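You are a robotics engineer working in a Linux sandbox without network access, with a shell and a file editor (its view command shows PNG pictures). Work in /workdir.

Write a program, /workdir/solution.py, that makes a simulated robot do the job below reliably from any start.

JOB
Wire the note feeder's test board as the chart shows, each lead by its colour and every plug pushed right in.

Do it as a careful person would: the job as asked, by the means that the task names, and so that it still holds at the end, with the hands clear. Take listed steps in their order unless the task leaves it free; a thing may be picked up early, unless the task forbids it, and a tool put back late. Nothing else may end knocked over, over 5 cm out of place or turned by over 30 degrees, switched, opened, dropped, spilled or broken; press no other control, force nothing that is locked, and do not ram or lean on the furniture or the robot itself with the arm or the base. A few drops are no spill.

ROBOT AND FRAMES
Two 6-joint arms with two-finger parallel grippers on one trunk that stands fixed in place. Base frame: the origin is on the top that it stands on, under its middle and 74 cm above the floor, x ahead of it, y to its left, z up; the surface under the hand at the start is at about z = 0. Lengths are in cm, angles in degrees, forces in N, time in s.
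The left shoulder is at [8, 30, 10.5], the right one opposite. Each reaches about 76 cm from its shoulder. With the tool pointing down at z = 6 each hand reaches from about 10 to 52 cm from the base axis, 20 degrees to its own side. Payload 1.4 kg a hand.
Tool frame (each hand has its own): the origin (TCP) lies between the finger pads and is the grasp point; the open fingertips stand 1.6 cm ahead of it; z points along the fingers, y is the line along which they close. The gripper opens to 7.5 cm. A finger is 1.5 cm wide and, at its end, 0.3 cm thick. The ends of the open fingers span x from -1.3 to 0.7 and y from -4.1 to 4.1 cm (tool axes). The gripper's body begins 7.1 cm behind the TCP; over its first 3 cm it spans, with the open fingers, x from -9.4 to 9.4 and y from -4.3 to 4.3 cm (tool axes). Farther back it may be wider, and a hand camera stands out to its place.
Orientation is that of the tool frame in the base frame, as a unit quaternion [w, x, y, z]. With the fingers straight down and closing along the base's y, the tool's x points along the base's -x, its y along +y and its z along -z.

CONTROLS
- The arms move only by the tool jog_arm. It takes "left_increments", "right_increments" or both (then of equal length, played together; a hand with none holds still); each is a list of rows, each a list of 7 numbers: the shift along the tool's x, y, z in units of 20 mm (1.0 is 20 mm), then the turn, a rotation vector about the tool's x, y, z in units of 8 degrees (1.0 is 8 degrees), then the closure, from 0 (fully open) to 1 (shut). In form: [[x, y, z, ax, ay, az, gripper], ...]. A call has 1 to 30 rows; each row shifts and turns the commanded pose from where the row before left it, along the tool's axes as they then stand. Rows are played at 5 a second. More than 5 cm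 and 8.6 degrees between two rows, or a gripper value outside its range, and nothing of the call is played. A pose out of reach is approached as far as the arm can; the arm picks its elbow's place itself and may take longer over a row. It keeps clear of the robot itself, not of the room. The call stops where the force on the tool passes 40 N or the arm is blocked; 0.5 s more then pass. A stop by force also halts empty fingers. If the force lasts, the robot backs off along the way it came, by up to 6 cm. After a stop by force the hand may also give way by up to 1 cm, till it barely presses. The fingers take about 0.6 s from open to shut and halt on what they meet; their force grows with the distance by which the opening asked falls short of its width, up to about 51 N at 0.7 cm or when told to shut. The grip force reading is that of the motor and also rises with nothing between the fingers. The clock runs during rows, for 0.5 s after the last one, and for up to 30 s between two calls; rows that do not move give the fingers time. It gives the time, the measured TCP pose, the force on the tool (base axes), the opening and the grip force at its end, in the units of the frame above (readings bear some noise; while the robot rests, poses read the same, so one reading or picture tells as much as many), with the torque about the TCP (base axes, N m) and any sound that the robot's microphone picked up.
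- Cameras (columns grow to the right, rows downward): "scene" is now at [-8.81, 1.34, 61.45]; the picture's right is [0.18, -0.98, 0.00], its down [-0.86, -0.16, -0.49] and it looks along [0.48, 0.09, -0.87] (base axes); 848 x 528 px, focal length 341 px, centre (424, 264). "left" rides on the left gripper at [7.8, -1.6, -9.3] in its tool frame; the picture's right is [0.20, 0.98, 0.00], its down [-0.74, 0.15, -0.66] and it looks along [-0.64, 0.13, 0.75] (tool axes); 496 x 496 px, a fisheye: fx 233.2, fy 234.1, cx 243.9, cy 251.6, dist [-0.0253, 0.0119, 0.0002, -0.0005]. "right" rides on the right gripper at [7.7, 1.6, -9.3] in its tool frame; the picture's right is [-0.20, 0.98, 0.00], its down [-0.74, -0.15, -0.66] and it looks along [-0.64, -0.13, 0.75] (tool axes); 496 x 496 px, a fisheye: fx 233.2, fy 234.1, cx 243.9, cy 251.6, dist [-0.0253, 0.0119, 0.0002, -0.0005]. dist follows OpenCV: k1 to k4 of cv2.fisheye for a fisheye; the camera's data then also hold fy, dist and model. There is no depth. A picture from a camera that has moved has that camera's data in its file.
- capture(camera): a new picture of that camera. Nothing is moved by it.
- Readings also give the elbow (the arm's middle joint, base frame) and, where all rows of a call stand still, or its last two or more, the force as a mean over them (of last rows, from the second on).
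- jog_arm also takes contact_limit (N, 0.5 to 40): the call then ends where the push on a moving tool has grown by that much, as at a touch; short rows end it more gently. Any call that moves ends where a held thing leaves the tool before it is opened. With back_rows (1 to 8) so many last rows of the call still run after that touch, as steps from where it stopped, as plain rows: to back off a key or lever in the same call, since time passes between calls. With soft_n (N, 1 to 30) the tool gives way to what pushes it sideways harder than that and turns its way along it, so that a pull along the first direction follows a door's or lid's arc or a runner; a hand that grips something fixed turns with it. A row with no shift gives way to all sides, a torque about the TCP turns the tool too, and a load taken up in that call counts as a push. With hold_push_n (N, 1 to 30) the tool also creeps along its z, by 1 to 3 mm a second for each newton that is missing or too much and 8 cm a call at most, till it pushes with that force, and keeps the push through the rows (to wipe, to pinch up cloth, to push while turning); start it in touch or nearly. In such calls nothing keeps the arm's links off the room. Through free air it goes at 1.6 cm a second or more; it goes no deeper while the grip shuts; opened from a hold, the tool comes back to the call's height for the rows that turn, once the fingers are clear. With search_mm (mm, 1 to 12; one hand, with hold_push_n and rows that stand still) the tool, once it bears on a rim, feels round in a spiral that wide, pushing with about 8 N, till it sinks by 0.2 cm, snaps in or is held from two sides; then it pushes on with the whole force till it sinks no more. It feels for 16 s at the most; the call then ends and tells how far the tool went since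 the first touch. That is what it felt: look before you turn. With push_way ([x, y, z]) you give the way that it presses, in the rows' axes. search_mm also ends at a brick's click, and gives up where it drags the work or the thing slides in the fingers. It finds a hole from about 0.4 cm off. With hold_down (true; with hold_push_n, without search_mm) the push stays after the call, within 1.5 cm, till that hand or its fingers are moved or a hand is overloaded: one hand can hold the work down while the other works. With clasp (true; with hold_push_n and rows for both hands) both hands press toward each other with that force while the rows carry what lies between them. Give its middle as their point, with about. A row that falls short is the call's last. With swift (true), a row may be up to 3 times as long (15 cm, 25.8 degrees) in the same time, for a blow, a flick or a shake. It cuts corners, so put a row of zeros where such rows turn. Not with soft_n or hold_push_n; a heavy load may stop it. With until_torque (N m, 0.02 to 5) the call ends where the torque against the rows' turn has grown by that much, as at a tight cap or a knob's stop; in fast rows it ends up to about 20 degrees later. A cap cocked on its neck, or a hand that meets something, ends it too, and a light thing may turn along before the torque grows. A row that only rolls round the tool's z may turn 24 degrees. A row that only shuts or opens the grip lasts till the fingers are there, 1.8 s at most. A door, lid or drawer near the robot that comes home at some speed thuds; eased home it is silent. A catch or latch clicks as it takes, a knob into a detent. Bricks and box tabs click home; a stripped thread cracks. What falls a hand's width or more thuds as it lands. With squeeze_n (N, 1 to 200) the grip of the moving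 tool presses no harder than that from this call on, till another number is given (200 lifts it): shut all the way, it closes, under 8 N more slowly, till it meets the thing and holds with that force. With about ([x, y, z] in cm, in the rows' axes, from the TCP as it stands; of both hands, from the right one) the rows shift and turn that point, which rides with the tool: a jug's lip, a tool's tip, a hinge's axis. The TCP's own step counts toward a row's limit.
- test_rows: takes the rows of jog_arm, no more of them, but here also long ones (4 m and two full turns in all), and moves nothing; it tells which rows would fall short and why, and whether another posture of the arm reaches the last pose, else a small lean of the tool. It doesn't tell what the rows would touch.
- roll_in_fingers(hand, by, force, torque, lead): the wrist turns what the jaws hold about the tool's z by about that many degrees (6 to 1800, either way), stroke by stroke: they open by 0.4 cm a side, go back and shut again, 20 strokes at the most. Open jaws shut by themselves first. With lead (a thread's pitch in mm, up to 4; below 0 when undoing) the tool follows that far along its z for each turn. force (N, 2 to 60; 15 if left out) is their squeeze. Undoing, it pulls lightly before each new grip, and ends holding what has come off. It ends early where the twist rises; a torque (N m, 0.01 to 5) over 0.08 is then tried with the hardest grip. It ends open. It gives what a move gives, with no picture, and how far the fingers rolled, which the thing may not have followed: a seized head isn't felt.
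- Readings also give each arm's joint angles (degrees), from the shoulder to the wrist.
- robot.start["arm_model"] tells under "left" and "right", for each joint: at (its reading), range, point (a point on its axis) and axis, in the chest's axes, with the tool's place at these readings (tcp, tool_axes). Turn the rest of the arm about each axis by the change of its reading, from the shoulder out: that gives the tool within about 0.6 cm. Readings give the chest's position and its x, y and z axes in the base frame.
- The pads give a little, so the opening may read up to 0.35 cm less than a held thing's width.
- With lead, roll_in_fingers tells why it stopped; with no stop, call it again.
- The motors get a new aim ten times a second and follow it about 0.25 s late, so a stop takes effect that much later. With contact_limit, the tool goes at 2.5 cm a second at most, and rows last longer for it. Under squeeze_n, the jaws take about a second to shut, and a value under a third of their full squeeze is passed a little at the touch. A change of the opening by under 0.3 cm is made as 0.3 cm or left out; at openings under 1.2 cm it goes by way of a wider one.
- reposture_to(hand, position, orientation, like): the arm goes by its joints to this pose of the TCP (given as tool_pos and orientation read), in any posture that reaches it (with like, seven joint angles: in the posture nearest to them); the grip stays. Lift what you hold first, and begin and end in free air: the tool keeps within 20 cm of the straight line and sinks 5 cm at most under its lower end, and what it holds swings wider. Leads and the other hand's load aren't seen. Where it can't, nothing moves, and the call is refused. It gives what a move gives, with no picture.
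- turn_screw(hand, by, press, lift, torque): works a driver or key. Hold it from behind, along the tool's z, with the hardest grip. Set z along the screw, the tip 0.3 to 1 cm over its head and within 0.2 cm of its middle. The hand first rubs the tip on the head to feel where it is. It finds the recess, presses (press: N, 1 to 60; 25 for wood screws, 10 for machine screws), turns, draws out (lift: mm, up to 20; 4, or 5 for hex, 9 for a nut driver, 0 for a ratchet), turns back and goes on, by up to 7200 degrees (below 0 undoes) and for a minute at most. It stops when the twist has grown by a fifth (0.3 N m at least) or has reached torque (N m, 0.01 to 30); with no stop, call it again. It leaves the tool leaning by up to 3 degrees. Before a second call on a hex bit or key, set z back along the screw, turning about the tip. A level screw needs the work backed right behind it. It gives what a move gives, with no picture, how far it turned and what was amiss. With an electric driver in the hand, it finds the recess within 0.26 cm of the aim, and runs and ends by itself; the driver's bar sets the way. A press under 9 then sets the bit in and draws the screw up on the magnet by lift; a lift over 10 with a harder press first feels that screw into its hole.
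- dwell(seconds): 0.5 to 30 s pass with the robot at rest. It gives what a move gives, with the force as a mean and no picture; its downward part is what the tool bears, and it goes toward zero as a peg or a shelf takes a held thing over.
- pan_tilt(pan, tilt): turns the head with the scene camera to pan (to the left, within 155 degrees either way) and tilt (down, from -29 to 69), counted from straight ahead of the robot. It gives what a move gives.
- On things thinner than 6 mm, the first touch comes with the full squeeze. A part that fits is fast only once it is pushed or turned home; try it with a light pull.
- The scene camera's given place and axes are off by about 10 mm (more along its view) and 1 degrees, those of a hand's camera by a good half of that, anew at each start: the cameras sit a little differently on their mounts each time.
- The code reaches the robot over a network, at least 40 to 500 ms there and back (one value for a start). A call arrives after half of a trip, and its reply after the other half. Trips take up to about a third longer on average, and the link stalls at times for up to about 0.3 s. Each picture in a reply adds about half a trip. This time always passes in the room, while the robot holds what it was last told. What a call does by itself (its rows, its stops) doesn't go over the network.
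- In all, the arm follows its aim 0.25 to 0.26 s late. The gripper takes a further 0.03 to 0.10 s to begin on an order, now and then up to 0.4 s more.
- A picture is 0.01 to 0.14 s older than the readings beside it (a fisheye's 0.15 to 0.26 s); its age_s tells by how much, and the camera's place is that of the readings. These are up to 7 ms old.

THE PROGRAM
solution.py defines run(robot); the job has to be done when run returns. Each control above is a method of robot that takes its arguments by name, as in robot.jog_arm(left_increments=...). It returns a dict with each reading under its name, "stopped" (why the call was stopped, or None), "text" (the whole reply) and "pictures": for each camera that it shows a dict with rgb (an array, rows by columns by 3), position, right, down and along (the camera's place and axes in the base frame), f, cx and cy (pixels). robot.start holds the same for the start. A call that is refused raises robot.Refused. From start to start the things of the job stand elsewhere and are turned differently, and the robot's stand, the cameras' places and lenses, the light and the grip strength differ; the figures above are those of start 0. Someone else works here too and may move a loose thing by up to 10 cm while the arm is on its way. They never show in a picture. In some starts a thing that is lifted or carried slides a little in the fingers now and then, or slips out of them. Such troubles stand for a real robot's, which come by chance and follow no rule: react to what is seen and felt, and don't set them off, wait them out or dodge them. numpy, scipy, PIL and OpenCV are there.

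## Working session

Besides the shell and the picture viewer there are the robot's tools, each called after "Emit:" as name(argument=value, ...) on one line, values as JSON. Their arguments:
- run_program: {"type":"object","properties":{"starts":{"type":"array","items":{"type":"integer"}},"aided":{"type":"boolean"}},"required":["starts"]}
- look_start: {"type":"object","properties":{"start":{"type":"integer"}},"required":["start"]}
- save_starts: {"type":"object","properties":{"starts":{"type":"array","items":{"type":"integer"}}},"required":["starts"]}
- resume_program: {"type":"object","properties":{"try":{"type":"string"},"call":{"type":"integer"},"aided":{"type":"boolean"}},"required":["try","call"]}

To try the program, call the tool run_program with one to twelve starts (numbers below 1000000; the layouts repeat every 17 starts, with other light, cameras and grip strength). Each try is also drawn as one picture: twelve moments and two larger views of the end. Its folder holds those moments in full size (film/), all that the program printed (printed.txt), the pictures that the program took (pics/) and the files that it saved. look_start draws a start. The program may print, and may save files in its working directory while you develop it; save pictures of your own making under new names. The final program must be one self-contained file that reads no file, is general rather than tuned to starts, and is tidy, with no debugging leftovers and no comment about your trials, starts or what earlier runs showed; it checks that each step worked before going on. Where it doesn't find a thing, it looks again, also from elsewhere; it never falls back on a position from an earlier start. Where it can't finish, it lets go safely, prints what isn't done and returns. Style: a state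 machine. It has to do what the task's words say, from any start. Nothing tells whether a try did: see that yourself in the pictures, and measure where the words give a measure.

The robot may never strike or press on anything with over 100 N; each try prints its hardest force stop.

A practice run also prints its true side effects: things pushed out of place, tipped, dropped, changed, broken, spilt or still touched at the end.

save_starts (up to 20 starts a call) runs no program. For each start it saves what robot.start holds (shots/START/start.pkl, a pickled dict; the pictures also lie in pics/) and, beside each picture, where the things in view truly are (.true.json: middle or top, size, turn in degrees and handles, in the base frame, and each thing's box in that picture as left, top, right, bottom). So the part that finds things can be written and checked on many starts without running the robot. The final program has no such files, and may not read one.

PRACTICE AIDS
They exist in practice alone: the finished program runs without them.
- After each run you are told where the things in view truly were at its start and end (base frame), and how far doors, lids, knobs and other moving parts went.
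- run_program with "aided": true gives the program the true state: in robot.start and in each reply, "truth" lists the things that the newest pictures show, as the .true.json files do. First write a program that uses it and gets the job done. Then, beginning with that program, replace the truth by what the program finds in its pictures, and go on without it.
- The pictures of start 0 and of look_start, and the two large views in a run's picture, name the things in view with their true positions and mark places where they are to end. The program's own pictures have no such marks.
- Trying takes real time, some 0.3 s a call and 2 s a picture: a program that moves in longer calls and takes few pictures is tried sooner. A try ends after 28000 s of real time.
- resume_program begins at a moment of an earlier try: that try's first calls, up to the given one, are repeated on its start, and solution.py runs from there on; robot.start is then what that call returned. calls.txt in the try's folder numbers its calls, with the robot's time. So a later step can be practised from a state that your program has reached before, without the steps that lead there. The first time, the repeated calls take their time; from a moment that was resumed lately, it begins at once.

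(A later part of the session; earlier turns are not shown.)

View /tmp/m.png

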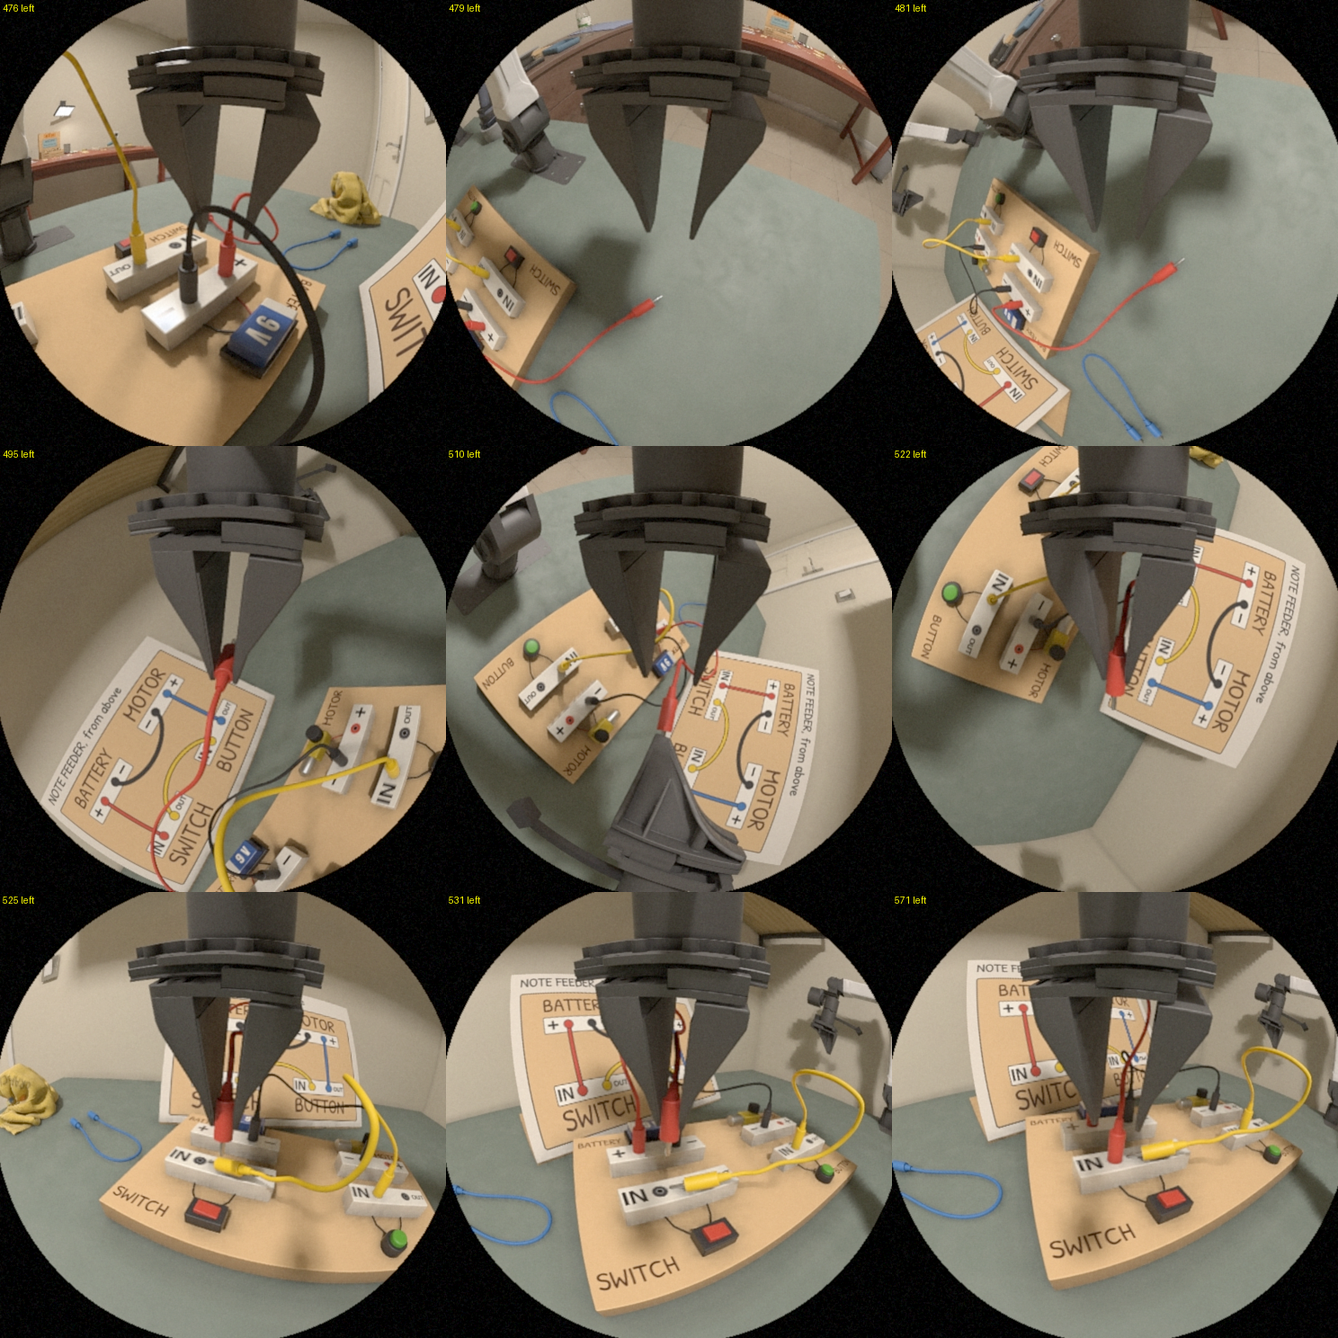

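```bash
cd /workdir; f(){ awk -v a="call $2 " -v b="call $3 " 'index($0,a)&&/STATE/{f=1} index($0,b)&&/STATE/{f=0} f' runs/$1/notes.txt | grep -v 'settle' | cut -c1-190; }; f 030_start0 280 312 | grep -v observe | head -44; echo; f 030_start1 317 365 | grep -v observe| head -30; echo; f 030_start8 234 250;  echo; f 030_start11 66 90 | head -20; python3 dev/pv.py 030_start11 614,620,676,682 -m left -c 4 -s 0.8
```

```text
STATE insert black BATTERY - call 280 t 487.9
    load [0.16 0.02 1.08] 60.26 -0.01 width 1.1 quality 0.24 0.26
    board 0.35 0.35 [0. 0. 0.]
    hole [-0.02  0.05 -0.  ]
    peck [0.04 0.8  0.  ] depth -0.01 [ 1.2 -1.2  9.5] truth (array([-0.15,  0.08,  3.9 ]), 0)
    miss [0.08 0.6  0.  ] False tilt [-0.02 -1.87] truth (array([-0.95,  0.06,  0.  ]), 2)
    peck [-0.04  0.2  -0.  ] depth 0.0 [0.1 0.1 7.6] truth (array([-0.95,  0.06,  0.  ]), 2)
    miss [-0.06  0.35  0.  ] True tilt [-0.16  0.89] truth (array([-0.45,  0.07,  0.  ]), 4)
    peck [-0.01  0.01 -0.  ] depth 0.02 [-0.2 -1.  10.2] truth (array([-0.45,  0.07,  0.  ]), 4)
    miss [-0.04 -0.04  0.  ] True tilt [-0.26 -0.57] truth (array([-0.15,  0.08,  0.  ]), 4)
    peck [ 0.   -0.07 -0.  ] depth 0.06 [ 0.7 -1.1  9. ] truth (array([-0.15,  0.08,  0.  ]), 4)
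    miss [-0.04 -0.08  0.  ] True tilt [-0.07  0.19] truth (array([-0.05,  0.08,  0.  ]), 4)
    peck [ 0.03  0.12 -0.  ] depth 0.04 [-0.7 -0.5  8.7] truth (array([-0.05,  0.08,  0.  ]), 4)
    miss [-0.01  0.17  0.  ] True tilt [-0.35  0.23] truth (array([-0.25,  0.07,  0.  ]), 4)
    peck [ 0.02 -0.22 -0.  ] depth 0.06 [-0.3 -1.  10.6] truth (array([-0.25,  0.07,  0.  ]), 4)
    miss [ 0.1  -0.25  0.  ] True tilt [-0.41 -1.52] truth (array([0.04, 0.18, 0.  ]), 3)
    peck [-0.13  0.01 -0.  ] depth 0.04 [-0.7 -1.5  8.2] truth (array([0.04, 0.18, 0.  ]), 3)
    miss [-0.13  0.18  0.  ] True tilt [-0.31 -0.05] truth (array([-0.35, -0.03,  0.  ]), 4)
    peck [ 0.09 -0.1  -0.  ] depth 0.06 [-0.3  0.2  8.4] truth (array([-0.35, -0.03,  0.  ]), 4)
    miss [0.1  0.07 0.  ] True tilt [-0.38  1.57] truth (array([-0.16,  0.18,  0.  ]), 4)
    peck [ 0.    0.06 -0.  ] depth 0.03 [-0.3 -1.2  8.4] truth (array([-0.16,  0.18,  0.  ]), 4)
    miss [-0.    0.18  0.  ] True tilt [-0.42  0.72] truth (array([-0.25,  0.07,  0.  ]), 3)
SETBACK insert the pin does not enter socket BATTERY -
STATE recover black BATTERY - call 300 t 528.0
STATE approach black BATTERY - call 303 t 531.4
  approach -38.62 [ -5.08 -25.35 126.26  57.27 111.72  40.33]
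STATE insert black BATTERY - call 304 t 534.1
    load [0.21 0.01 1.03] 59.72 -0.01 width 1.1 quality 0.26 0.29
    board 0.3 0.3 [ 0.01 -0.3   0.  ]
    hole [-0.05  0.06 -0.  ]
    peck [0.23 0.79 0.  ] depth -0.01 [-0.3  0.1  9.4] truth (array([-0.16,  0.18,  4.1 ]), 4)
    miss [0.23 0.87 0.  ] True tilt [0.04 1.06] truth (array([-0.96,  0.36,  0.  ]), 2)
    peck [ 0.01 -0.07  0.  ] depth 0.03 [-1.6  0.6  9.7] truth (array([-0.96,  0.36,  0.  ]), 2)
    miss [ 0.12 -0.01  0.  ] True tilt [0.03 0.56] truth (array([-0.16,  0.28,  0.  ]), 2)
    peck [-0.06 -0.07  0.  ] depth -0.02 [-2.  -0.5  9.2] truth (array([-0.16,  0.28,  0.  ]), 2)
    miss [-0.01  0.05  0.  ] True tilt [0.01 0.54] truth (array([-0.16,  0.18,  0.  ]), 1)
    peck [-0.11 -0.18  0.  ] depth 0.52 [0.5 1.  4.5] truth (array([-0.16,  0.18,  0.  ]), 1)
STATE seat black BATTERY - call 313 t 553.4
    push 6 True [-0.   -0.   -0.95] [ 1.  -1.6  8.6]
    push 10 True [-0.04 -0.02 -1.42] [ 0.1 -0.2 12.1]
    push 14 True [-0.11 -0.06 -1.59] [ 0.6  1.  16.7]
    push 18 True [-0.19 -0.12 -1.67] [-0.4  0.5 17.4]
    push 22 True [-0.44 -0.15 -1.92] [-0.4  0.2 23.6]
    push 26 True [-0.51 -0.16 -1.95] [-2.6  0.3 27.9]

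STATE pick black BATTERY - call 317 t 558.1
  pick left [25.45 59.59  0.64] [-0.11  0.99 -0.04] -1 0 169.8 cost -0.19
    belief left [25.46 59.71  0.92] [-0.03  0.98 -0.17] truth [-0.07  0.28 -0.01]
    belief left [25.42 59.7   0.83] [-0.05  0.97 -0.24] truth [-0.04  0.24 -0.11]
    down [-0.17 -0.19 -0.49] [0.8 0.6 3.1]
    load [-1.07 -0.    0.61] 159.08 -0.01 width 1.1 quality 0.05 0.06
STATE present black BATTERY - call 328 t 573.9
  station [29.83 23.13 20.28] -71.08 [-0.65 -0.22  0.73] [ 0.08  0.28  0.14  0.2  -0.61]
STATE clamp black BATTERY - call 330 t 581.9
    load [-1.08 -0.01  0.66] 161.14 0.01 width 1.1 quality 0.06 0.02
    left belief [29.81 23.25 20.02] [ 0.32 -0.95  0.03] truth [-0.16 -0.09 -0.08]
    right belief [29.9  23.18 20.13] [ 0.29 -0.96  0.06]
    right belief [29.88 23.23 20.09] [ 0.28 -0.96  0.05]
    clamped 0.0 [-0.2 -0.5 -1.7] [ 0.6 -0.4  1.4]
    clamped 0.0 [-1.6 -1.2 -0.8] [ 0.6 -0.4  1.4]
    clamped 1.1 [3.1 1.4 1.4] [ 0.6 -0.4  1.4]
SETBACK clamp the right hand does not get hold of the pin

STATE pick black BUTTON IN call 234 t 509.3
  pick left [47.9  -4.33  0.65] [ 0.92 -0.4  -0.05] -1 0 161.4 cost 1.08
    observe 236 black [0.85 0.75 0.48] 32 [ 0.23 -0.22  0.28] [ 3.2   7.36 -0.21]
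    belief left [47.79 -4.42  1.22] [ 0.9  -0.4  -0.17] truth [ 0.02 -0.14  0.59]
    observe 241 black [0.76 0.74 0.47] 26 [ 0.1   0.25 -0.8 ] [-0.57 -1.67  0.93]
    belief left [47.7  -4.14  0.62] [ 0.91 -0.37 -0.17] truth [-0.26 -0.26 -0.01]
    down [ 0.23 -0.2   0.13] [-4.7  3.7 -0.2]
SETBACK pick the left hand shut to 0.0 cm, not on a plug's body
STATE recover black BUTTON IN call 248 t 537.9
STATE find black BUTTON IN call 253 t 550.1
    board 0.04 0.0 [9.69 2.73 0.  ]
    observe 256 black [0.87 0.87 0.61] 44 [-0.84  0.39 -0.31] [ -6.32 -10.95   6.26]
    observe 256 black [0.84 0.81 0.51] 44 [-0.82  0.45 -0.26] [-5.53 -9.58  5.09]
    observe 256 black [0.62 0.6  0.43] 18 [ 0.02  0.49 -0.19] [ -2.05 -11.62  -0.66]
    observe 256 black [0.34 0.25 0.29] 44 [ 0.4  0.2 -0. ] [ 0.13  0.35 -8.22]
    observe 256 red [0.43 0.41 0.42] 40 [-0.25  0.14 -0.02] [-0.16  0.91 -7.75]
    observe 256 red [0.48 0.46 0.41] 4 [ 0.14  0.5  -0.02] [-0.34 -1.92  6.35]
    observe 256 red [0.84 0.67 0.26] 19 [-0.15  0.21  0.09] [-0.   -4.42 13.47]
  look_over left [47.   -6.08  0.  ] 256 {'black': [([46.3, -7.6, 0.6], 1.71), ([48.0, -4.3, 0.6], 1.63)]}
STATE pick black BUTTON IN call 256 t 560.7
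  pick left [48.01 -4.31  0.61] [ 0.91 -0.41 -0.  ] -1 0 163.86 cost 0.69
    observe 258 black [0.8  0.76 0.67] 30 [ 0.16 -0.14 -0.69] [ 0.05  0.12 -0.63]
    belief left [47.96 -4.37  0.11] [ 0.91 -0.42 -0.01] truth [-0.16  0.11 -0.5 ]
    observe 261 black [0.71 0.71 0.57] 34 [ 0.43 -0.24  0.04] [0.56 1.2  0.17]
    belief left [47.68 -4.35  0.76] [ 0.91 -0.42 -0.01] truth [-0.15 -0.17  0.16]
    down [ 0.27 -0.26 -0.32] [ 4.3 -3.3  3.8]
    observe 270 black [0.83 0.62 0.49] 15 [ 0.03 -0.12 -0.07] [ 3.45  7.41 -1.69]
    observe 270 black [0.76 0.54 0.51] 19 [ 0.38 -0.21 -0.43] [-0.05 -0.08 -1.55]
    load [-0.69 -0.03  1.01] 156.43 -0.02 width 1.08 quality 0.15 0.17
STATE present black BUTTON IN call 270 t 588.1
  station [31.24  3.36 20.4 ] -107.41 [-0.68  0.21  0.7 ] [-0.35 -0.07  0.2  -0.38 -0.29]
STATE clamp black BUTTON IN call 271 t 593.9
    observe 273 black [0.97 0.47 0.51] 19 [-0.02  0.02 -0.06] [-1.7   0.44 -5.22]
    observe 273 black [0.97 0.48 0.51] 19 [-0.02 -0.   -0.07] [-1.79  0.47 -5.29]
    load [-0.72 -0.03  1.09] 158.91 -0.02 width 1.08 quality 0.15 0.15
    left belief [31.1   3.2  20.27] [-0.33 -0.94  0.04] truth [-0.43  0.12 -0.02]
    observe 276 black [0.99 0.65 0.72] 28 [-0.04 -0.38  0.06] [-3.08  1.08 -0.18]
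    right belief [31.23  2.94 20.42] [-0.35 -0.93  0.07]
    observe 278 black [0.97 0.69 0.74] 28 [-0.08 -0.06 -0.05] [-0.42  0.14 -0.3 ]
    right belief [31.23  2.95 20.4 ] [-0.36 -0.93  0.07]
    clamped 0.21 [ 1.3  2.3 -0.7] [ 0.8 -1.9  2.1]
STATE regrasp black BUTTON IN call 285 t 616.2
    observe 289 black [0.87 0.85 0.54] 32 [-0.04 -0.43 -0.23] [-2.62  0.92 -1.45]
    belief left [30.96  2.84 20.18] [-0.36 -0.93  0.07] truth [-0.06  0.11 -0.01]
    observe 291 black [0.9  0.77 0.63] 33 [ 0.08 -0.06 -0.32] [ 0.26 -0.11 -0.14]
    belief left [31.    2.86 19.95] [-0.36 -0.93  0.07] truth [-0.09  0.15 -0.14]
    observe 294 black [0.84 0.72 0.66] 35 [ 0.04 -0.16 -0.06] [-0.85  0.29 -0.46]
    belief left [30.99  2.82 19.99] [-0.36 -0.93  0.07] truth [-0.05  0.14 -0.1 ]
    observe 302 black [0.85 0.43 0.54] 42 [ 0.09 -0.25 -0.22] [ 0.61 -0.22  0.15]
    observe 302 black [0.86 0.44 0.56] 43 [ 0.17 -0.43 -0.41] [-6.08  1.83 -5.4 ]
    load [0.22 0.   1.15] 61.17 0.0 width 1.08 quality 0.23 0.24
STATE approach black BUTTON IN call 302 t 648.3
  swing [46.29 -7.64  0.61] [26.88 58.69  0.  ] [-28.  -8.   0.]
  approach -14.59 [ -5.34  -0.81 105.52  60.48 112.33  64.54]
STATE insert black BATTERY - call 308 t 677.8
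    observe 310 black [0.84 0.39 0.54] 43 [ 0.06  0.3  -0.16] [ 1.57 -0.78 -0.  ]
    observe 310 black [0.87 0.4  0.53] 44 [ 0.09  0.46 -0.24] [ 0.34 -0.43  0.  ]
    load [0.24 0.   1.14] 62.3 -0.0 width 1.12 quality 0.21 0.21
    board 0.34 0.34 [0. 0. 0.]
    hole [ 0.    0.04 -0.  ]
    peck [0.14 0.79 0.  ] depth 0.05 [1.  0.6 7.9] truth (array([-0.04, -0.12,  3.9 ]), 0)
    observe 312 black [0.81 0.37 0.5 ] 44 [ 0.02  0.21 -0.04] [-3.44 -0.47 -0.  ]
    miss [ 0.08  0.62 -0.  ] True tilt [ 0.69 -1.57] truth (array([-0.77,  0.11,  0.  ]), 1)
    peck [0.05 0.17 0.  ] depth 0.41 [-0.2  1.5  3.4] truth (array([-0.77,  0.11,  0.  ]), 1)
STATE seat black BATTERY - call 313 t 691.1
    push 6 True [-0.08 -0.01 -0.9 ] [ 1.6 -0.2  8.4]
    push 10 True [-0.13 -0.02 -1.4 ] [ 0.4 -1.  10.9]
    push 14 True [-0.18 -0.04 -1.53] [ 0.8 -1.1 17. ]
    push 18 True [-0.28 -0.08 -1.61] [-1.1 -0.1 20.2]
    push 22 True [-0.56 -0.1  -1.93] [ 0.3 -0.3 22.4]
    push 26 True [-0.7  -0.1  -2.13] [-0.2 -0.3 25.5]
    push 30 True [-0.69 -0.12 -2.14] [ 0.1  0.8 28.4]
    push 34 True [-0.75 -0.09 -2.19] [-0.3  1.4 31.6]
    eased [-0.11 -0.01 -1.46] [-1.4  0.1  4.1] advance 1.05
    truth (array([ 0.04,  0.09, -1.4 ]), 1)
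    push 6 True [-0.03 -0.06 -1.56] [ 2.6 -1.1  9.4]
    push 10 True [-0.05 -0.08 -1.63] [ 1.5 -1.1 13.2]
    push 14 True [-0.18 -0.09 -1.71] [-0.7 -0.8 15.7]
    push 18 True [-0.24 -0.1  -1.72] [-0.5 -1.8 20.6]
    push 22 True [-0.53 -0.08 -1.99] [ 0.2 -0.3 22.3]
    push 26 True [-0.64 -0.09 -2.24] [ 1.1 -0.9 24.8]
    push 30 True [-0.7  -0.09 -2.28] [-0.9  0.9 27.8]
    push 34 True [-0.7  -0.09 -2.3 ] [-0.3  0.4 32. ]
    eased [-0.06  0.04 -1.57] [-0.7  1.   4.1] advance 0.11
STATE check black BATTERY - call 336 t 737.6
    observe 338 black [0.87 0.81 0.67] 32 [ 0.06  0.06 -0.31] [ 0.88 -0.45  0.  ]
    check 338 BATTERY - (array([ 0.03, -0.01,  0.05]), np.float64(0.5462071618518821)) truth (array([ 0.04,  0.09, -1.4 ]), 0)
STATE find black BATTERY - call 339 t 742.0
    board 0.07 0.0 [-1.22  0.19  0.  ]
    observe 341 blue [0.98 0.89 0.59] 44 [-0.06  0.04  0.08] [-4.34 -1.58 -4.71]
    observe 341 blue [0.97 0.89 0.57] 44 [-0.02 -0.13  0.08] [-4.64 -1.69 -5.65]
    observe 341 blue [0.42 0.38 0.26] 44 [ 0.2   0.31 -0.19] [9.75 5.63 0.45]
    observe 341 blue [0.39 0.36 0.21] 37 [ 0.22 -0.14  0.06] [4.12 0.73 7.67]
    observe 341 black [0.81 0.79 0.63] 44 [-0.5   0.28 -0.08] [2.81 5.3  0.38]
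    observe 341 black [0.29 0.26 0.3 ] 41 [0.2  0.31 0.02] [-0.31 -2.89 -1.2 ]
  look_over left [28.05 55.84  0.  ] 341 {'blue': [([41.9, 69.5, 0.6], 1.79), ([45.7, 70.7, 0.6], 1.77)], 'black': [([30.0, 53.6, 1.0], 1.53)]}
    board 0.24 0.23 [-0.9  -0.08  0.  ]
    observe 343 black [0.9  0.87 0.25] 44 [ 0.26 -0.11  0.14] [-2.7  -4.79 -0.1 ]
    observe 343 black [0.43 0.29 0.18] 44 [ 0.15  0.41 -0.03] [-0.9  -1.07  9.45]
    observe 343 black [0.49 0.48 0.31] 18 [ 0.22  0.46 -0.02] [-0.56 -0.97 11.32]
    observe 343 black [0.43 0.42 0.31] 24 [ 0.23  0.32 -0.01] [-0.26 -0.45  6.97]
    observe 343 black [0.39 0.38 0.33] 30 [-0.07 -0.31 -0.03] [0.   2.57 5.96]
  look_over left [30.02 53.55  1.02] 343 {'black': [([29.8, 53.6, 1.9], 1.68)]}
STATE pick black BATTERY - call 343 t 751.7
  pick left [29.81 53.62  1.91] [-0.74  0.44 -0.51] 1 0 30.87 cost 0.54
    observe 345 black [0.79 0.79 0.7 ] 44 [ 0.23 -0.07 -1.22] [ 7.78 10.88 -1.84]
    belief left [29.73 53.67  1.44] [-0.73  0.49 -0.48] truth [-0.17 -0.36  0.47]
    observe 347 black [0.76 0.75 0.72] 44 [ 0.33 -0.1  -0.66] [ 8.3  12.97  0.79]
    belief left [29.75 53.69  1.43] [-0.72  0.5  -0.48] truth [-0.19 -0.34  0.46]
    down [ 0.07  0.02 -0.25] [ 0.7 -0.1  2. ]
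    observe 353 black [0.68 0.46 0.54] 36 [ 0.02 -0.06 -0.21] [ 7.32  8.15 -2.5 ]
    observe 353 black [0.68 0.46 0.54] 36 [ 0.05 -0.08 -0.26] [ 7.48  8.39 -2.48]
    load [ 0.55 -0.01  1.31] 16.07 0.03 width 1.08 quality 0.25 0.25
STATE present black BATTERY - call 353 t 772.6
  station [36.43 19.35 19.24] -80.61 [-0.74 -0.12  0.66] [ 0.41 -0.09 -0.38 -0.43  0.12]
STATE clamp black BATTERY - call 355 t 781.3
    observe 357 black [0.79 0.54 0.64] 37 [ 0.14  0.1  -0.17] [-2.85 -0.59 -4.67]
    observe 357 black [0.79 0.54 0.64] 37 [ 0.21  0.13 -0.25] [-1.9  -0.41 -3.79]
    load [ 0.51 -0.    1.34] 10.98 0.02 width 1.08 quality 0.35 0.35
    left belief [36.29 19.07 19.14] [ 0.09 -0.99  0.07] truth [-0.02 -0.02  0.05]
    observe 360 black [0.88 0.62 0.66] 27 [ 0.09  0.02 -0.15] [2.64 0.24 0.04]
    right belief [36.37 19.11 18.98] [ 0.11 -0.99  0.04]
    observe 362 black [0.9  0.68 0.68] 28 [-0.03 -0.07  0.02] [-1.62 -0.18 -0.01]
    right belief [36.35 19.05 19.01] [ 0.1  -0.99  0.05]
    clamped 0.19 [ 1.4  1.5 -0.4] [2.1 0.7 1.3]
STATE regrasp black BATTERY - call 369 t 804.5
    observe 373 black [0.49 0.48 0.78] 34 [ 0.17  0.1  -0.47] [-2.5  -0.33 -1.36]
    belief left [36.15 19.13 18.99] [ 0.11 -0.99  0.06] truth [-0.07 -0.06  0.  ]
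    observe 375 black [0.89 0.73 0.72] 31 [ 0.07 -0.05 -0.27] [0.74 0.12 0.63]
    belief left [36.14 19.15 18.8 ] [ 0.11 -0.99  0.06] truth [-0.09 -0.07 -0.19]
    observe 377 black [0.91 0.79 0.76] 34 [ 0.11 -0.13 -0.07] [0.48 0.07 0.18]
    belief left [36.14 19.11 18.84] [ 0.11 -0.99  0.06] truth [-0.05 -0.07 -0.15]
    observe 386 black [0.83 0.4  0.6 ] 42 [ 0.19 -0.05 -0.2 ] [0.95 0.12 0.29]
    observe 386 black [0.85 0.39 0.58] 43 [ 0.27 -0.11 -0.28] [ 0.11 -0.02 -0.44]
    load [0.21 0.   1.21] 62.9 0.01 width 1.12 quality 0.24 0.23
STATE approach black BATTERY - call 386 t 833.2
  approach -24.59 [ 21.47   1.52 102.22  69.97 113.1   83.32]
STATE insert black MOTOR - call 387 t 840.2
    observe 389 black [0.71 0.27 0.56] 42 [ 0.14  0.31 -0.15] [-0.31  0.17 -0.  ]
    observe 389 black [0.76 0.3  0.55] 43 [ 0.27  0.62 -0.36] [-1.54  0.77 -0.  ]
    load [ 0.19 -0.    1.22] 62.62 0.0 width 1.12 quality 0.15 0.16
    board 0.52 0.52 [0. 0. 0.]
    hole [ 0.03  0.   -0.  ]
    peck [0.2  0.78 0.  ] depth 0.06 [0.2 0.4 7.4] truth (array([ 0.04, -0.15,  3.9 ]), 1)
    observe 391 black [0.88 0.41 0.58] 42 [ 0.1   0.26 -0.12] [ 0.87 -0.07  0.  ]
    miss [0.13 0.82 0.  ] True tilt [0.14 0.69] truth (array([-0.79,  0.07,  0.  ]), 1)
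    peck [ 0.07 -0.04  0.  ] depth 0.43 [ 0.7 -0.8  6. ] truth (array([-0.79,  0.07,  0.  ]), 1)
STATE seat black MOTOR - call 392 t 853.3
    push 6 True [-0.01  0.01 -0.8 ] [-0.5  0.4  6.4]
    push 10 True [-0.04  0.   -1.04] [ 0.5 -1.4 14.4]
    push 14 True [-0.11  0.01 -1.5 ] [-0.5 -1.2 13.8]
    push 18 True [-0.24  0.03 -1.63] [-1.5 -0.3 18.2]
    push 22 True [-0.36  0.1  -1.75] [ 0.4 -1.4 21.9]
    push 26 True [-0.49  0.21 -2.07] [ 0.8 -1.3 23.7]
    push 30 True [-0.54  0.23 -2.13] [-0.1 -2.2 27.7]
    push 34 True [-0.58  0.24 -2.18] [ 0.3 -0.8 31.5]
< truncated lines 220-387 >
... -0.   -1.53] [ 0.5 -1.  11.8]
    push 14 True [-0.18  0.   -1.61] [-1.  -1.7 14.4]
    push 18 True [-0.38 -0.01 -1.91] [ 0.  -1.2 18.4]
    push 22 True [-0.61 -0.06 -2.09] [-0.7 -1.6 21.6]
    push 26 True [-0.67 -0.09 -2.16] [-2.2 -0.2 24.4]
    push 30 True [-0.74 -0.04 -2.2 ] [-1.1 -1.  28.2]
    push 34 True [-0.82  0.01 -2.25] [ 0.6  0.3 32.7]
    eased [-0.13  0.04 -1.52] [-1.8 -1.3  4.9] advance 0.12
STATE check red SWITCH IN call 578 t 1247.5
    observe 580 red [0.93 0.85 0.72] 30 [-0.01  0.06 -0.28] [-0.16  1.75  0.  ]
    check 580 SWITCH IN (array([-0.  ,  0.05,  0.  ]), np.float64(0.6103441815444344)) truth (array([-0.06,  0.13, -1.4 ]), 0)
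STATE find red SWITCH IN call 581 t 1251.9
    board 0.44 0.35 [-2.69 -0.25  0.  ]
    observe 583 blue [0.97 0.92 0.75] 44 [ 0.06 -0.01 -0.05] [ 2.66  0.97 -0.83]
    observe 583 blue [0.99 0.9  0.72] 44 [-0.01 -0.09 -0.11] [ 5.29  1.92 -0.44]
    observe 583 blue [0.45 0.42 0.29] 44 [ 0.31 -0.16 -0.05] [-3.7  -0.65  2.46]
    observe 583 blue [0.5  0.4  0.36] 44 [ 0.28  0.3  -0.01] [0.31 0.11 6.31]
  look_over left [41.77 69.39  0.  ] 583 {'blue': [([45.5, 70.6, 0.6], 2.01), ([41.7, 69.4, 0.5], 1.93)]}
STATE pick blue SWITCH IN call 583 t 1256.0
  pick left [41.74 69.39  0.53] [-0.32  0.94  0.06] 1 0 4.32 cost 0.49
    observe 585 blue [0.99 0.89 0.73] 44 [-0.04  0.13  0.31] [ 0.62  0.28 -0.95]
    belief left [41.77 69.42  0.46] [-0.31  0.95  0.07] truth [-0.08 -0.29 -0.12]
    observe 588 blue [0.98 0.88 0.73] 42 [0.   0.05 0.28] [-0.16 -0.1   0.69]
    belief left [41.82 69.39  0.55] [-0.32  0.95  0.07] truth [-0.05 -0.23 -0.04]
    down [-0.03 -0.03  0.17] [3.7 2.3 5.8]
    observe 594 blue [0.9  0.82 0.64] 42 [-0.02  0.21 -0.06] [1.31 0.41 0.43]
    observe 594 blue [0.9  0.82 0.64] 42 [-0.03  0.22 -0.06] [1.41 0.44 0.44]
    load [0.84 0.03 1.25] 5.92 -0.0 width 1.08 quality 0.53 0.53
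STATE present blue SWITCH IN call 594 t 1275.8
  swing [44.34 61.84  0.02] [27.58  2.37  0.  ] [28. -2.  0.]
  station [35.96  4.89 19.  ] -101.14 [-0.78  0.15  0.6 ] [ 0.59  0.24 -0.5  -0.42  0.63]
STATE clamp blue SWITCH IN call 599 t 1304.5
    observe 601 blue [0.66 0.62 0.54] 42 [ 0.07  0.01 -0.13] [-3.48  0.69 -3.31]
    observe 601 blue [0.67 0.63 0.53] 42 [ 0.09  0.02 -0.16] [-3.22  0.64 -3.08]
    load [0.9  0.03 1.16] 4.44 -0.01 width 1.08 quality 0.34 0.34
    left belief [35.83  4.84 18.83] [-0.21 -0.98  0.02] truth [-0.13  0.22 -0.07]
    observe 604 blue [0.41 0.41 0.57] 27 [-0.15  0.19  0.12] [ 2.15 -0.45  0.6 ]
    right belief [35.62  4.96 18.9 ] [-0.19 -0.98 -0.01]
    observe 606 blue [0.36 0.35 0.57] 27 [ 0.06 -0.03  0.05] [ 0.86 -0.17 -0.26]
    right belief [35.63  4.92 18.9 ] [-0.19 -0.98 -0.01]
    clamped 0.19 [ 1.6  1.  -0.5] [ 1.3 -0.5  1.4]
STATE regrasp blue SWITCH IN call 613 t 1327.6
    observe 617 blue [0.85 0.83 0.64] 33 [-0.03 -0.07 -0.1 ] [-0.21  0.04 -1.52]
    belief left [35.76  4.79 18.77] [-0.2  -0.98 -0.01] truth [-0.07  0.26 -0.13]
    observe 619 blue [0.99 0.92 0.83] 34 [-0.1   0.06 -0.03] [-0.97  0.21 -1.43]
    belief left [35.69  4.8  18.72] [-0.2  -0.98 -0.01] truth [-0.08  0.18 -0.18]
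    observe 623 blue [0.99 0.92 0.77] 35 [-0.02  0.03  0.07] [-1.07  0.23 -1.07]
    belief left [35.7   4.77 18.75] [-0.2  -0.98 -0.01] truth [-0.05  0.2  -0.15]
    observe 632 blue [0.95 0.87 0.68] 42 [ 0.08 -0.1  -0.13] [-0.64  0.15 -0.96]
    observe 632 blue [0.94 0.85 0.69] 43 [ 0.19 -0.21 -0.26] [-4.48  1.   -4.97]
    load [0.3  0.01 1.15] 61.16 0.0 width 1.08 quality 0.59 0.58
STATE approach blue SWITCH IN call 632 t 1359.8
  approach 205.41 [ 14.29  -3.84 108.52  56.5   62.76 -49.11]
STATE insert blue MOTOR + call 634 t 1368.5
    observe 636 blue [0.82 0.79 0.62] 42 [ 0.06 -0.11 -0.05] [-3.17 -0.23  0.  ]
    observe 636 blue [0.87 0.8  0.61] 42 [ 0.17 -0.36 -0.22] [-2.27 -0.45  0.  ]
    load [0.29 0.   1.14] 63.57 -0.01 width 1.08 quality 0.49 0.49
    board 0.31 0.31 [0. 0. 0.]
    hole [ 0.07  0.05 -0.  ]
    peck [ 0.14 -0.82  0.  ] depth 0.09 [-0.5  1.8  7. ] truth (array([ 0.25, -0.01,  4.  ]), 1)
    observe 638 blue [0.39 0.38 0.42] 43 [ 0.04 -0.02 -0.01] [-1.43 -1.22 -0.01]
    miss [ 0.24 -0.9   0.  ] True tilt [ 1.05 -0.68] truth (array([0.92, 0.26, 0.  ]), 2)
    peck [-0.11  0.08  0.  ] depth 0.38 [0.3 0.5 4.9] truth (array([0.92, 0.26, 0.  ]), 2)
STATE seat blue MOTOR + call 639 t 1382.2
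    push 6 True [-0.02  0.14 -0.77] [0.6 0.2 8.9]
    push 10 True [-0.02  0.19 -0.93] [ 0.6  0.5 13.5]
    push 14 True [-0.03  0.3  -1.11] [ 0.4  1.1 17.9]
    push 18 True [-0.14  0.34 -1.35] [-0.4  1.1 20.9]
    push 22 True [-0.44  0.45 -1.87] [-0.7  0.  20.3]
    push 26 True [-0.52  0.54 -1.99] [-0.4  1.5 24.3]
    push 30 True [-0.54  0.61 -2.18] [-1.1 -0.1 27.5]
    push 34 True [-0.58  0.62 -2.26] [-1.7  0.2 30.8]
    eased [-0.04  0.26 -1.43] [ 1.1 -0.1  5.4] advance 1.06
    truth (array([ 0.05, -0.03, -1.4 ]), 2)
    push 6 True [-0.    0.1  -1.55] [-3.3 -0.6  8.5]
    push 10 True [-0.02  0.14 -1.62] [ 0.1 -0.9 13. ]
    push 14 True [-0.1   0.17 -1.67] [-1.6 -0.8 14. ]
    push 18 True [-0.1   0.24 -1.72] [-1.6  0.  19.1]
    push 22 True [-0.36  0.34 -1.99] [-0.1  0.3 21.5]
    push 26 True [-0.48  0.38 -2.21] [ 0.6  0.4 24.5]
    push 30 True [-0.52  0.45 -2.28] [ 0.7 -1.2 28.7]
    push 34 True [-0.55  0.46 -2.34] [-0.3  0.4 32.2]
    eased [-0.02  0.11 -1.59] [-1.4  0.4  4.4] advance 0.15
STATE check blue MOTOR + call 662 t 1428.9
    observe 664 blue [0.6  0.59 0.57] 30 [-0.   -0.04 -0.36] [-0.62 -1.24 -0.  ]
    check 664 MOTOR + (array([-0.01, -0.  , -0.02]), np.float64(0.33358151750857756)) truth (array([ 0.05, -0.03, -1.4 ]), 1)
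STATE find blue MOTOR + call 665 t 1433.3
    board 0.16 0.1 [ 2.12 -0.1   0.  ]
    observe 667 blue [0.95 0.83 0.68] 42 [-0.08  0.01  0.01] [ 0.56 -0.32 -3.07]
  look_over left [26.64  0.04  0.  ] 667 {'blue': [([37.0, 6.3, 0.6], 1.78)]}
    board 0.41 0.4 [ 1.22 -0.19  0.  ]
    observe 669 blue [0.98 0.9  0.76] 44 [ 0.01 -0.03  0.06] [ 2.05 -1.18 -4.11]
    observe 669 blue [0.55 0.5  0.34] 42 [ 0.45 -0.02  0.03] [-2.07  1.74 -7.45]
    observe 669 blue [0.38 0.36 0.16] 42 [ 0.02 -0.14 -0.04] [ 0.96 -0.81 -4.63]
    observe 669 blue [0.41 0.41 0.17] 36 [-0.29 -0.34  0.01] [-4.18  3.51 -6.07]
  look_over left [36.96  6.27  0.61] 669 {'blue': [([36.9, 6.1, 0.6], 1.88), ([40.8, 10.6, 0.6], 1.26)]}
STATE pick blue MOTOR + call 669 t 1442.7
  pick left [36.92  6.11  0.62] [-0.56 -0.83 -0.02] -1 0 170.88 cost -0.21
    observe 671 blue [0.95 0.89 0.72] 38 [-0.06  0.01  0.1 ] [ 7.74 -5.32  1.67]
    belief left [36.88  6.14  0.7 ] [-0.54 -0.83 -0.14] truth [-0.22  0.12 -0.22]
    observe 676 blue [0.88 0.83 0.66] 36 [0.07 0.03 0.29] [ 6.   -3.94  0.39]
    belief left [36.93  6.11  0.86] [-0.52 -0.82 -0.23] truth [-0.2   0.18 -0.08]
    down [ 0.04 -0.   -0.23] [ 0.4 -0.7  1.2]
    observe 682 blue [0.55 0.54 0.47] 22 [ 0.07  0.05 -0.12] [ 0.75 -0.25 -0.81]
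    observe 682 blue [0.56 0.55 0.46] 22 [ 0.06  0.03 -0.15] [ 0.66 -0.19 -0.82]
    load [-0.8   0.01  0.92] 164.78 -0.01 width 1.1 quality 0.19 0.19
STATE present blue MOTOR + call 682 t 1465.2
  station [33.41  4.52 21.28] -98.19 [-0.72  0.1   0.69] [ 0.07 -0.01  0.64  0.17 -0.22]
STATE clamp blue MOTOR + call 683 t 1469.7
    observe 685 blue [0.72 0.7  0.6 ] 21 [ 0.05 -0.1  -0.04] [ 0.59 -0.08 -2.03]
    observe 685 blue [0.74 0.71 0.61] 21 [ 0.1 -0.3 -0.1] [ 0.24 -0.04 -3.05]
    load [-0.79  0.01  0.9 ] 164.65 -0.02 width 1.1 quality 0.29 0.3
    left belief [33.25  4.37 21.22] [-0.15 -0.99 -0.01] truth [-0.27  0.13  0.02]
    observe 688 blue [0.36 0.36 0.59] 25 [ 0.01  0.06 -0.03] [-1.61  0.26 -0.97]
    right belief [33.25  4.4  21.19] [-0.17 -0.99  0.  ]
    observe 692 blue [0.34 0.34 0.69] 26 [-0.02 -0.22 -0.02] [-0.52  0.09  1.34]
    right belief [33.28  4.24 21.2 ] [-0.16 -0.99 -0.  ]
    clamped 0.19 [ 0.4  1.3 -0.6] [ 1.5 -1.3  0.5]
STATE regrasp blue MOTOR + call 699 t 1496.2
    observe 703 blue [0.82 0.8  0.71] 32 [ 0.02 -0.14 -0.31] [-2.34  0.39 -0.17]
    belief left [33.12  4.24 21.09] [-0.15 -0.99  0.02] truth [-0.04  0.12 -0.11]
    observe 705 blue [0.99 0.92 0.81] 30 [0.02 0.04 0.  ] [ 0.17 -0.04 -0.74]
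    belief left [33.17  4.25 21.06] [-0.16 -0.99  0.01] truth [-0.05  0.17 -0.14]
    observe 707 blue [0.98 0.93 0.73] 33 [-0.   -0.04  0.07] [-1.08  0.16 -0.77]
    belief left [33.18  4.18 21.11] [-0.15 -0.99  0.01] truth [ 0.01  0.18 -0.09]
    observe 715 blue [0.93 0.88 0.64] 43 [ 0.08 -0.01 -0.13] [-4.13  0.58 -3.94]
    observe 715 blue [0.93 0.88 0.65] 43 [ 0.11 -0.05 -0.17] [-4.3   0.6  -4.15]
    load [0.25 0.01 1.06] 58.36 -0.0 width 1.12 quality 0.56 0.57
STATE approach blue MOTOR + call 715 t 1526.9
  approach 275.41 [ 31.57 -23.69 125.31  49.11 102.32  30.68]
STATE insert blue BUTTON OUT call 716 t 1532.6
    observe 718 blue [0.7  0.56 0.57] 43 [ 0.41  0.04 -0.19] [ 0.3  -3.78 -0.03]
    observe 718 blue [0.73 0.58 0.54] 44 [ 0.58  0.07 -0.27] [ 0.06 -2.7  -0.02]
    load [0.26 0.   1.06] 59.57 0.0 width 1.12 quality 0.32 0.32
    board 0.5 0.5 [ 0.06 -0.6   0.  ]
    hole [ 0.06  0.05 -0.  ]
    peck [0.47 0.76 0.  ] depth 0.04 [-0.4  0.4  9.6] truth (array([ 0.05,  5.97, -1.4 ]), 0)
    observe 720 blue [0.64 0.63 0.58] 43 [ 0.38  0.04 -0.19] [ 0.49 -3.75 -0.01]
    miss [0.61 0.73 0.  ] True tilt [1.69 0.36] truth (array([-0.79,  0.55,  0.  ]), 3)
    peck [-0.15  0.03 -0.  ] depth 0.42 [-0.2  0.8  4.9] truth (array([-0.79,  0.55,  0.  ]), 3)
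STATE seat blue BUTTON OUT call 721 t 1545.9
    push 6 True [-0.03  0.02 -0.81] [-0.8  0.6  7. ]
    push 10 True [-0.09  0.04 -0.98] [-1.  -1.  13.4]
    push 14 True [-0.2   0.13 -1.23] [-0.4 -0.6 17.8]
    push 18 True [-0.42  0.27 -1.59] [-1.2 -1.8 19.1]
    push 22 True [-0.58  0.37 -2.01] [-0.4 -2.4 21.4]
    push 26 True [-0.59  0.38 -2.04] [-1.1 -3.3 26. ]
    push 30 True [-0.67  0.42 -2.15] [-0.5 -2.5 29.3]
    push 34 True [-0.68  0.43 -2.16] [-0.3 -2.7 32.9]
    eased [-0.04  0.05 -1.45] [-0.7  0.5  4.4] advance 1.03
    truth (array([-0.02, -0.07, -1.4 ]), 1)
    push 6 True [-0.02 -0.   -1.5 ] [-1.6  0.3  9.1]
    push 10 True [-0.08  0.04 -1.57] [-1.2 -1.8 11.1]
    push 14 True [-0.22  0.13 -1.83] [-0.3 -1.5 14.7]
    push 18 True [-0.32  0.22 -1.93] [-2.2 -1.3 16.5]
    push 22 True [-0.55  0.34 -2.16] [-0.2 -0.3 21.4]
    push 26 True [-0.62  0.38 -2.18] [ 1.3 -3.3 26.5]
    push 30 True [-0.63  0.41 -2.2 ] [-0.6 -0.3 30. ]
    push 34 True [-0.67  0.44 -2.23] [-0.6 -1.  31.4]
    eased [-0.04  0.06 -1.57] [-2.   0.6  3.2] advance 0.11
STATE check blue BUTTON OUT call 744 t 1594.2
    observe 746 blue [0.78 0.67 0.72] 30 [ 0.08 -0.03 -0.39] [ 0.86 -3.1   0.  ]
    check 746 BUTTON OUT (array([-0.  , -0.02, -0.  ]), np.float64(0.4889600204934288)) truth (array([-0.02, -0.07, -1.4 ]), 0)
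STATE find blue BUTTON OUT call 747 t 1598.3
STATE inspect blue BUTTON OUT call 747 t 1598.3
STATE check blue BUTTON OUT call 747 t 1598.3
    observe 749 blue [0.8  0.8  0.72] 28 [ 0.01  0.08 -0.31] [ 0.78 -0.79  0.  ]
    check 749 BUTTON OUT (array([-0.01,  0.08,  0.04]), np.float64(0.5412429705975913)) truth (array([-0.02, -0.07, -1.4 ]), 0)
STATE find blue BUTTON OUT call 750 t 1601.8
STATE inspect blue BUTTON OUT call 750 t 1601.8
STATE check yellow BUTTON IN call 750 t 1601.8
    observe 752 yellow [0.6 0.6 0.7] 28 [-0.    0.03 -0.29] [-0.31 -1.38 -0.  ]
    check 752 BUTTON IN (array([-0.01,  0.02,  0.06]), np.float64(0.3950910380447448)) truth (array([-0.05,  0.01, -1.4 ]), 0)
STATE find yellow BUTTON IN call 752 t 1602.9
STATE inspect yellow BUTTON IN call 752 t 1602.9
STATE check yellow SWITCH OUT call 752 t 1602.9
    observe 754 yellow [0.78 0.78 0.68] 28 [ 0.    0.07 -0.19] [ 0.03 -2.53  0.  ]
    check 754 SWITCH OUT (array([-0.01,  0.06,  0.18]), np.float64(0.49218170525337024)) truth (array([-0.03,  0.05, -1.4 ]), 0)
STATE find yellow SWITCH OUT call 755 t 1610.0
STATE inspect yellow SWITCH OUT call 755 t 1610.0
STATE check red SWITCH IN call 755 t 1610.0
    observe 758 red [0.92 0.9  0.77] 30 [-0.01  0.07 -0.2 ] [-0.47  0.35  0.  ]
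    check 758 SWITCH IN (array([-0.01,  0.06,  0.11]), np.float64(0.6940173894059725)) truth (array([-0.06,  0.13, -1.4 ]), 0)
STATE find red SWITCH IN call 759 t 1619.1
STATE inspect red SWITCH IN call 759 t 1619.1
STATE check blue MOTOR + call 759 t 1619.1
    observe 762 blue [0.85 0.84 0.72] 30 [ 0.   -0.04 -0.43] [-1.07 -1.77 -0.  ]
    check 762 MOTOR + (array([-0.02, -0.03, -0.06]), np.float64(0.6069631431856428)) truth (array([ 0.05, -0.03, -1.4 ]), 1)
STATE find blue MOTOR + call 763 t 1626.3
STATE inspect blue MOTOR + call 763 t 1626.3
STATE check black MOTOR - call 763 t 1626.3
    observe 765 black [0.92 0.76 0.68] 30 [ 0.02  0.03 -0.33] [-1.48  0.6   0.  ]
    check 765 MOTOR - (array([-0.01,  0.01, -0.01]), np.float64(0.5169251888449611)) truth (array([ 0.03, -0.05, -1.4 ]), 0)
STATE find black MOTOR - call 765 t 1627.5
STATE inspect black MOTOR - call 765 t 1627.5
STATE check black BATTERY - call 765 t 1627.5
    observe 767 black [0.93 0.72 0.58] 30 [-0.01  0.1  -0.21] [0.56 0.08 0.  ]
    check 767 BATTERY - (array([-0.03,  0.09,  0.12]), np.float64(0.4166248601066776)) truth (array([ 0.04,  0.09, -1.4 ]), 0)
STATE find black BATTERY - call 768 t 1635.4
STATE inspect black BATTERY - call 768 t 1635.4
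STATE check red BATTERY + call 768 t 1635.4
    observe 771 red [0.54 0.54 0.56] 30 [ 0.02 -0.02 -0.24] [-0.88  1.05  0.  ]
    check 771 BATTERY + (array([ 0.01, -0.02,  0.04]), np.float64(0.30189252913185244)) truth (array([ 0.02,  0.07, -1.4 ]), 0)
STATE find red BATTERY + call 772 t 1641.4
STATE inspect red BATTERY + call 772 t 1641.4

STATE pick yellow None call 66 t 140.9
  pick left [32.18 -8.65  0.61] [ 0.99  0.1  -0.01] -1 0 171.7 cost -0.23
    observe 68 yellow [0.85 0.73 0.75] 40 [-0.28 -0.07  0.47] [-0.34  3.35  0.15]
    belief left [32.18 -8.64  0.7 ] [ 0.99  0.1  -0.05] truth [0.07 0.22 0.09]
    observe 70 yellow [0.82 0.74 0.74] 38 [-0.2  -0.07  0.25] [ 0.11 -1.18 -0.15]
    belief left [32.22 -8.64  0.68] [ 0.99  0.1  -0.04] truth [0.09 0.26 0.07]
    down [ 0.03 -0.06  0.03] [ 0.3 -1.9  4.9]
    observe 76 yellow [0.71 0.69 0.52] 23 [-0.02  0.04 -0.12] [ 0.64 -6.83 -1.74]
    observe 76 yellow [0.71 0.69 0.52] 22 [ 0.03  0.05 -0.17] [ 0.68 -7.22 -1.73]
    load [-0.74  0.01  1.12] 174.24 -0.02 width 1.11 quality 0.27 0.26
STATE present yellow None call 76 t 154.7
  station [33.22 -0.28 19.37] -103.81 [-0.76  0.19  0.62] [ 0.04 -0.39 -0.31  0.12  0.45]
STATE clamp yellow None call 77 t 159.8
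    observe 79 yellow [0.74 0.69 0.54] 20 [-0.01 -0.08 -0.01] [ 1.23 -0.3   0.61]
    observe 79 yellow [0.75 0.7  0.54] 20 [ 0.07 -0.23 -0.07] [ 0.97 -0.23  0.29]
    load [-0.76  0.    1.11] 173.25 -0.01 width 1.11 quality 0.25 0.25
    left belief [33.22 -0.58 18.97] [-0.23 -0.97 -0.02] truth [-0.13  0.31  0.07]
SETBACK clamp the right arm cannot reach [ 29.7 -11.2  17.6]
STATE recover yellow None call 79 t 160.6
STATE present yellow None call 81 t 162.8
[614, 620, 676, 682]
```

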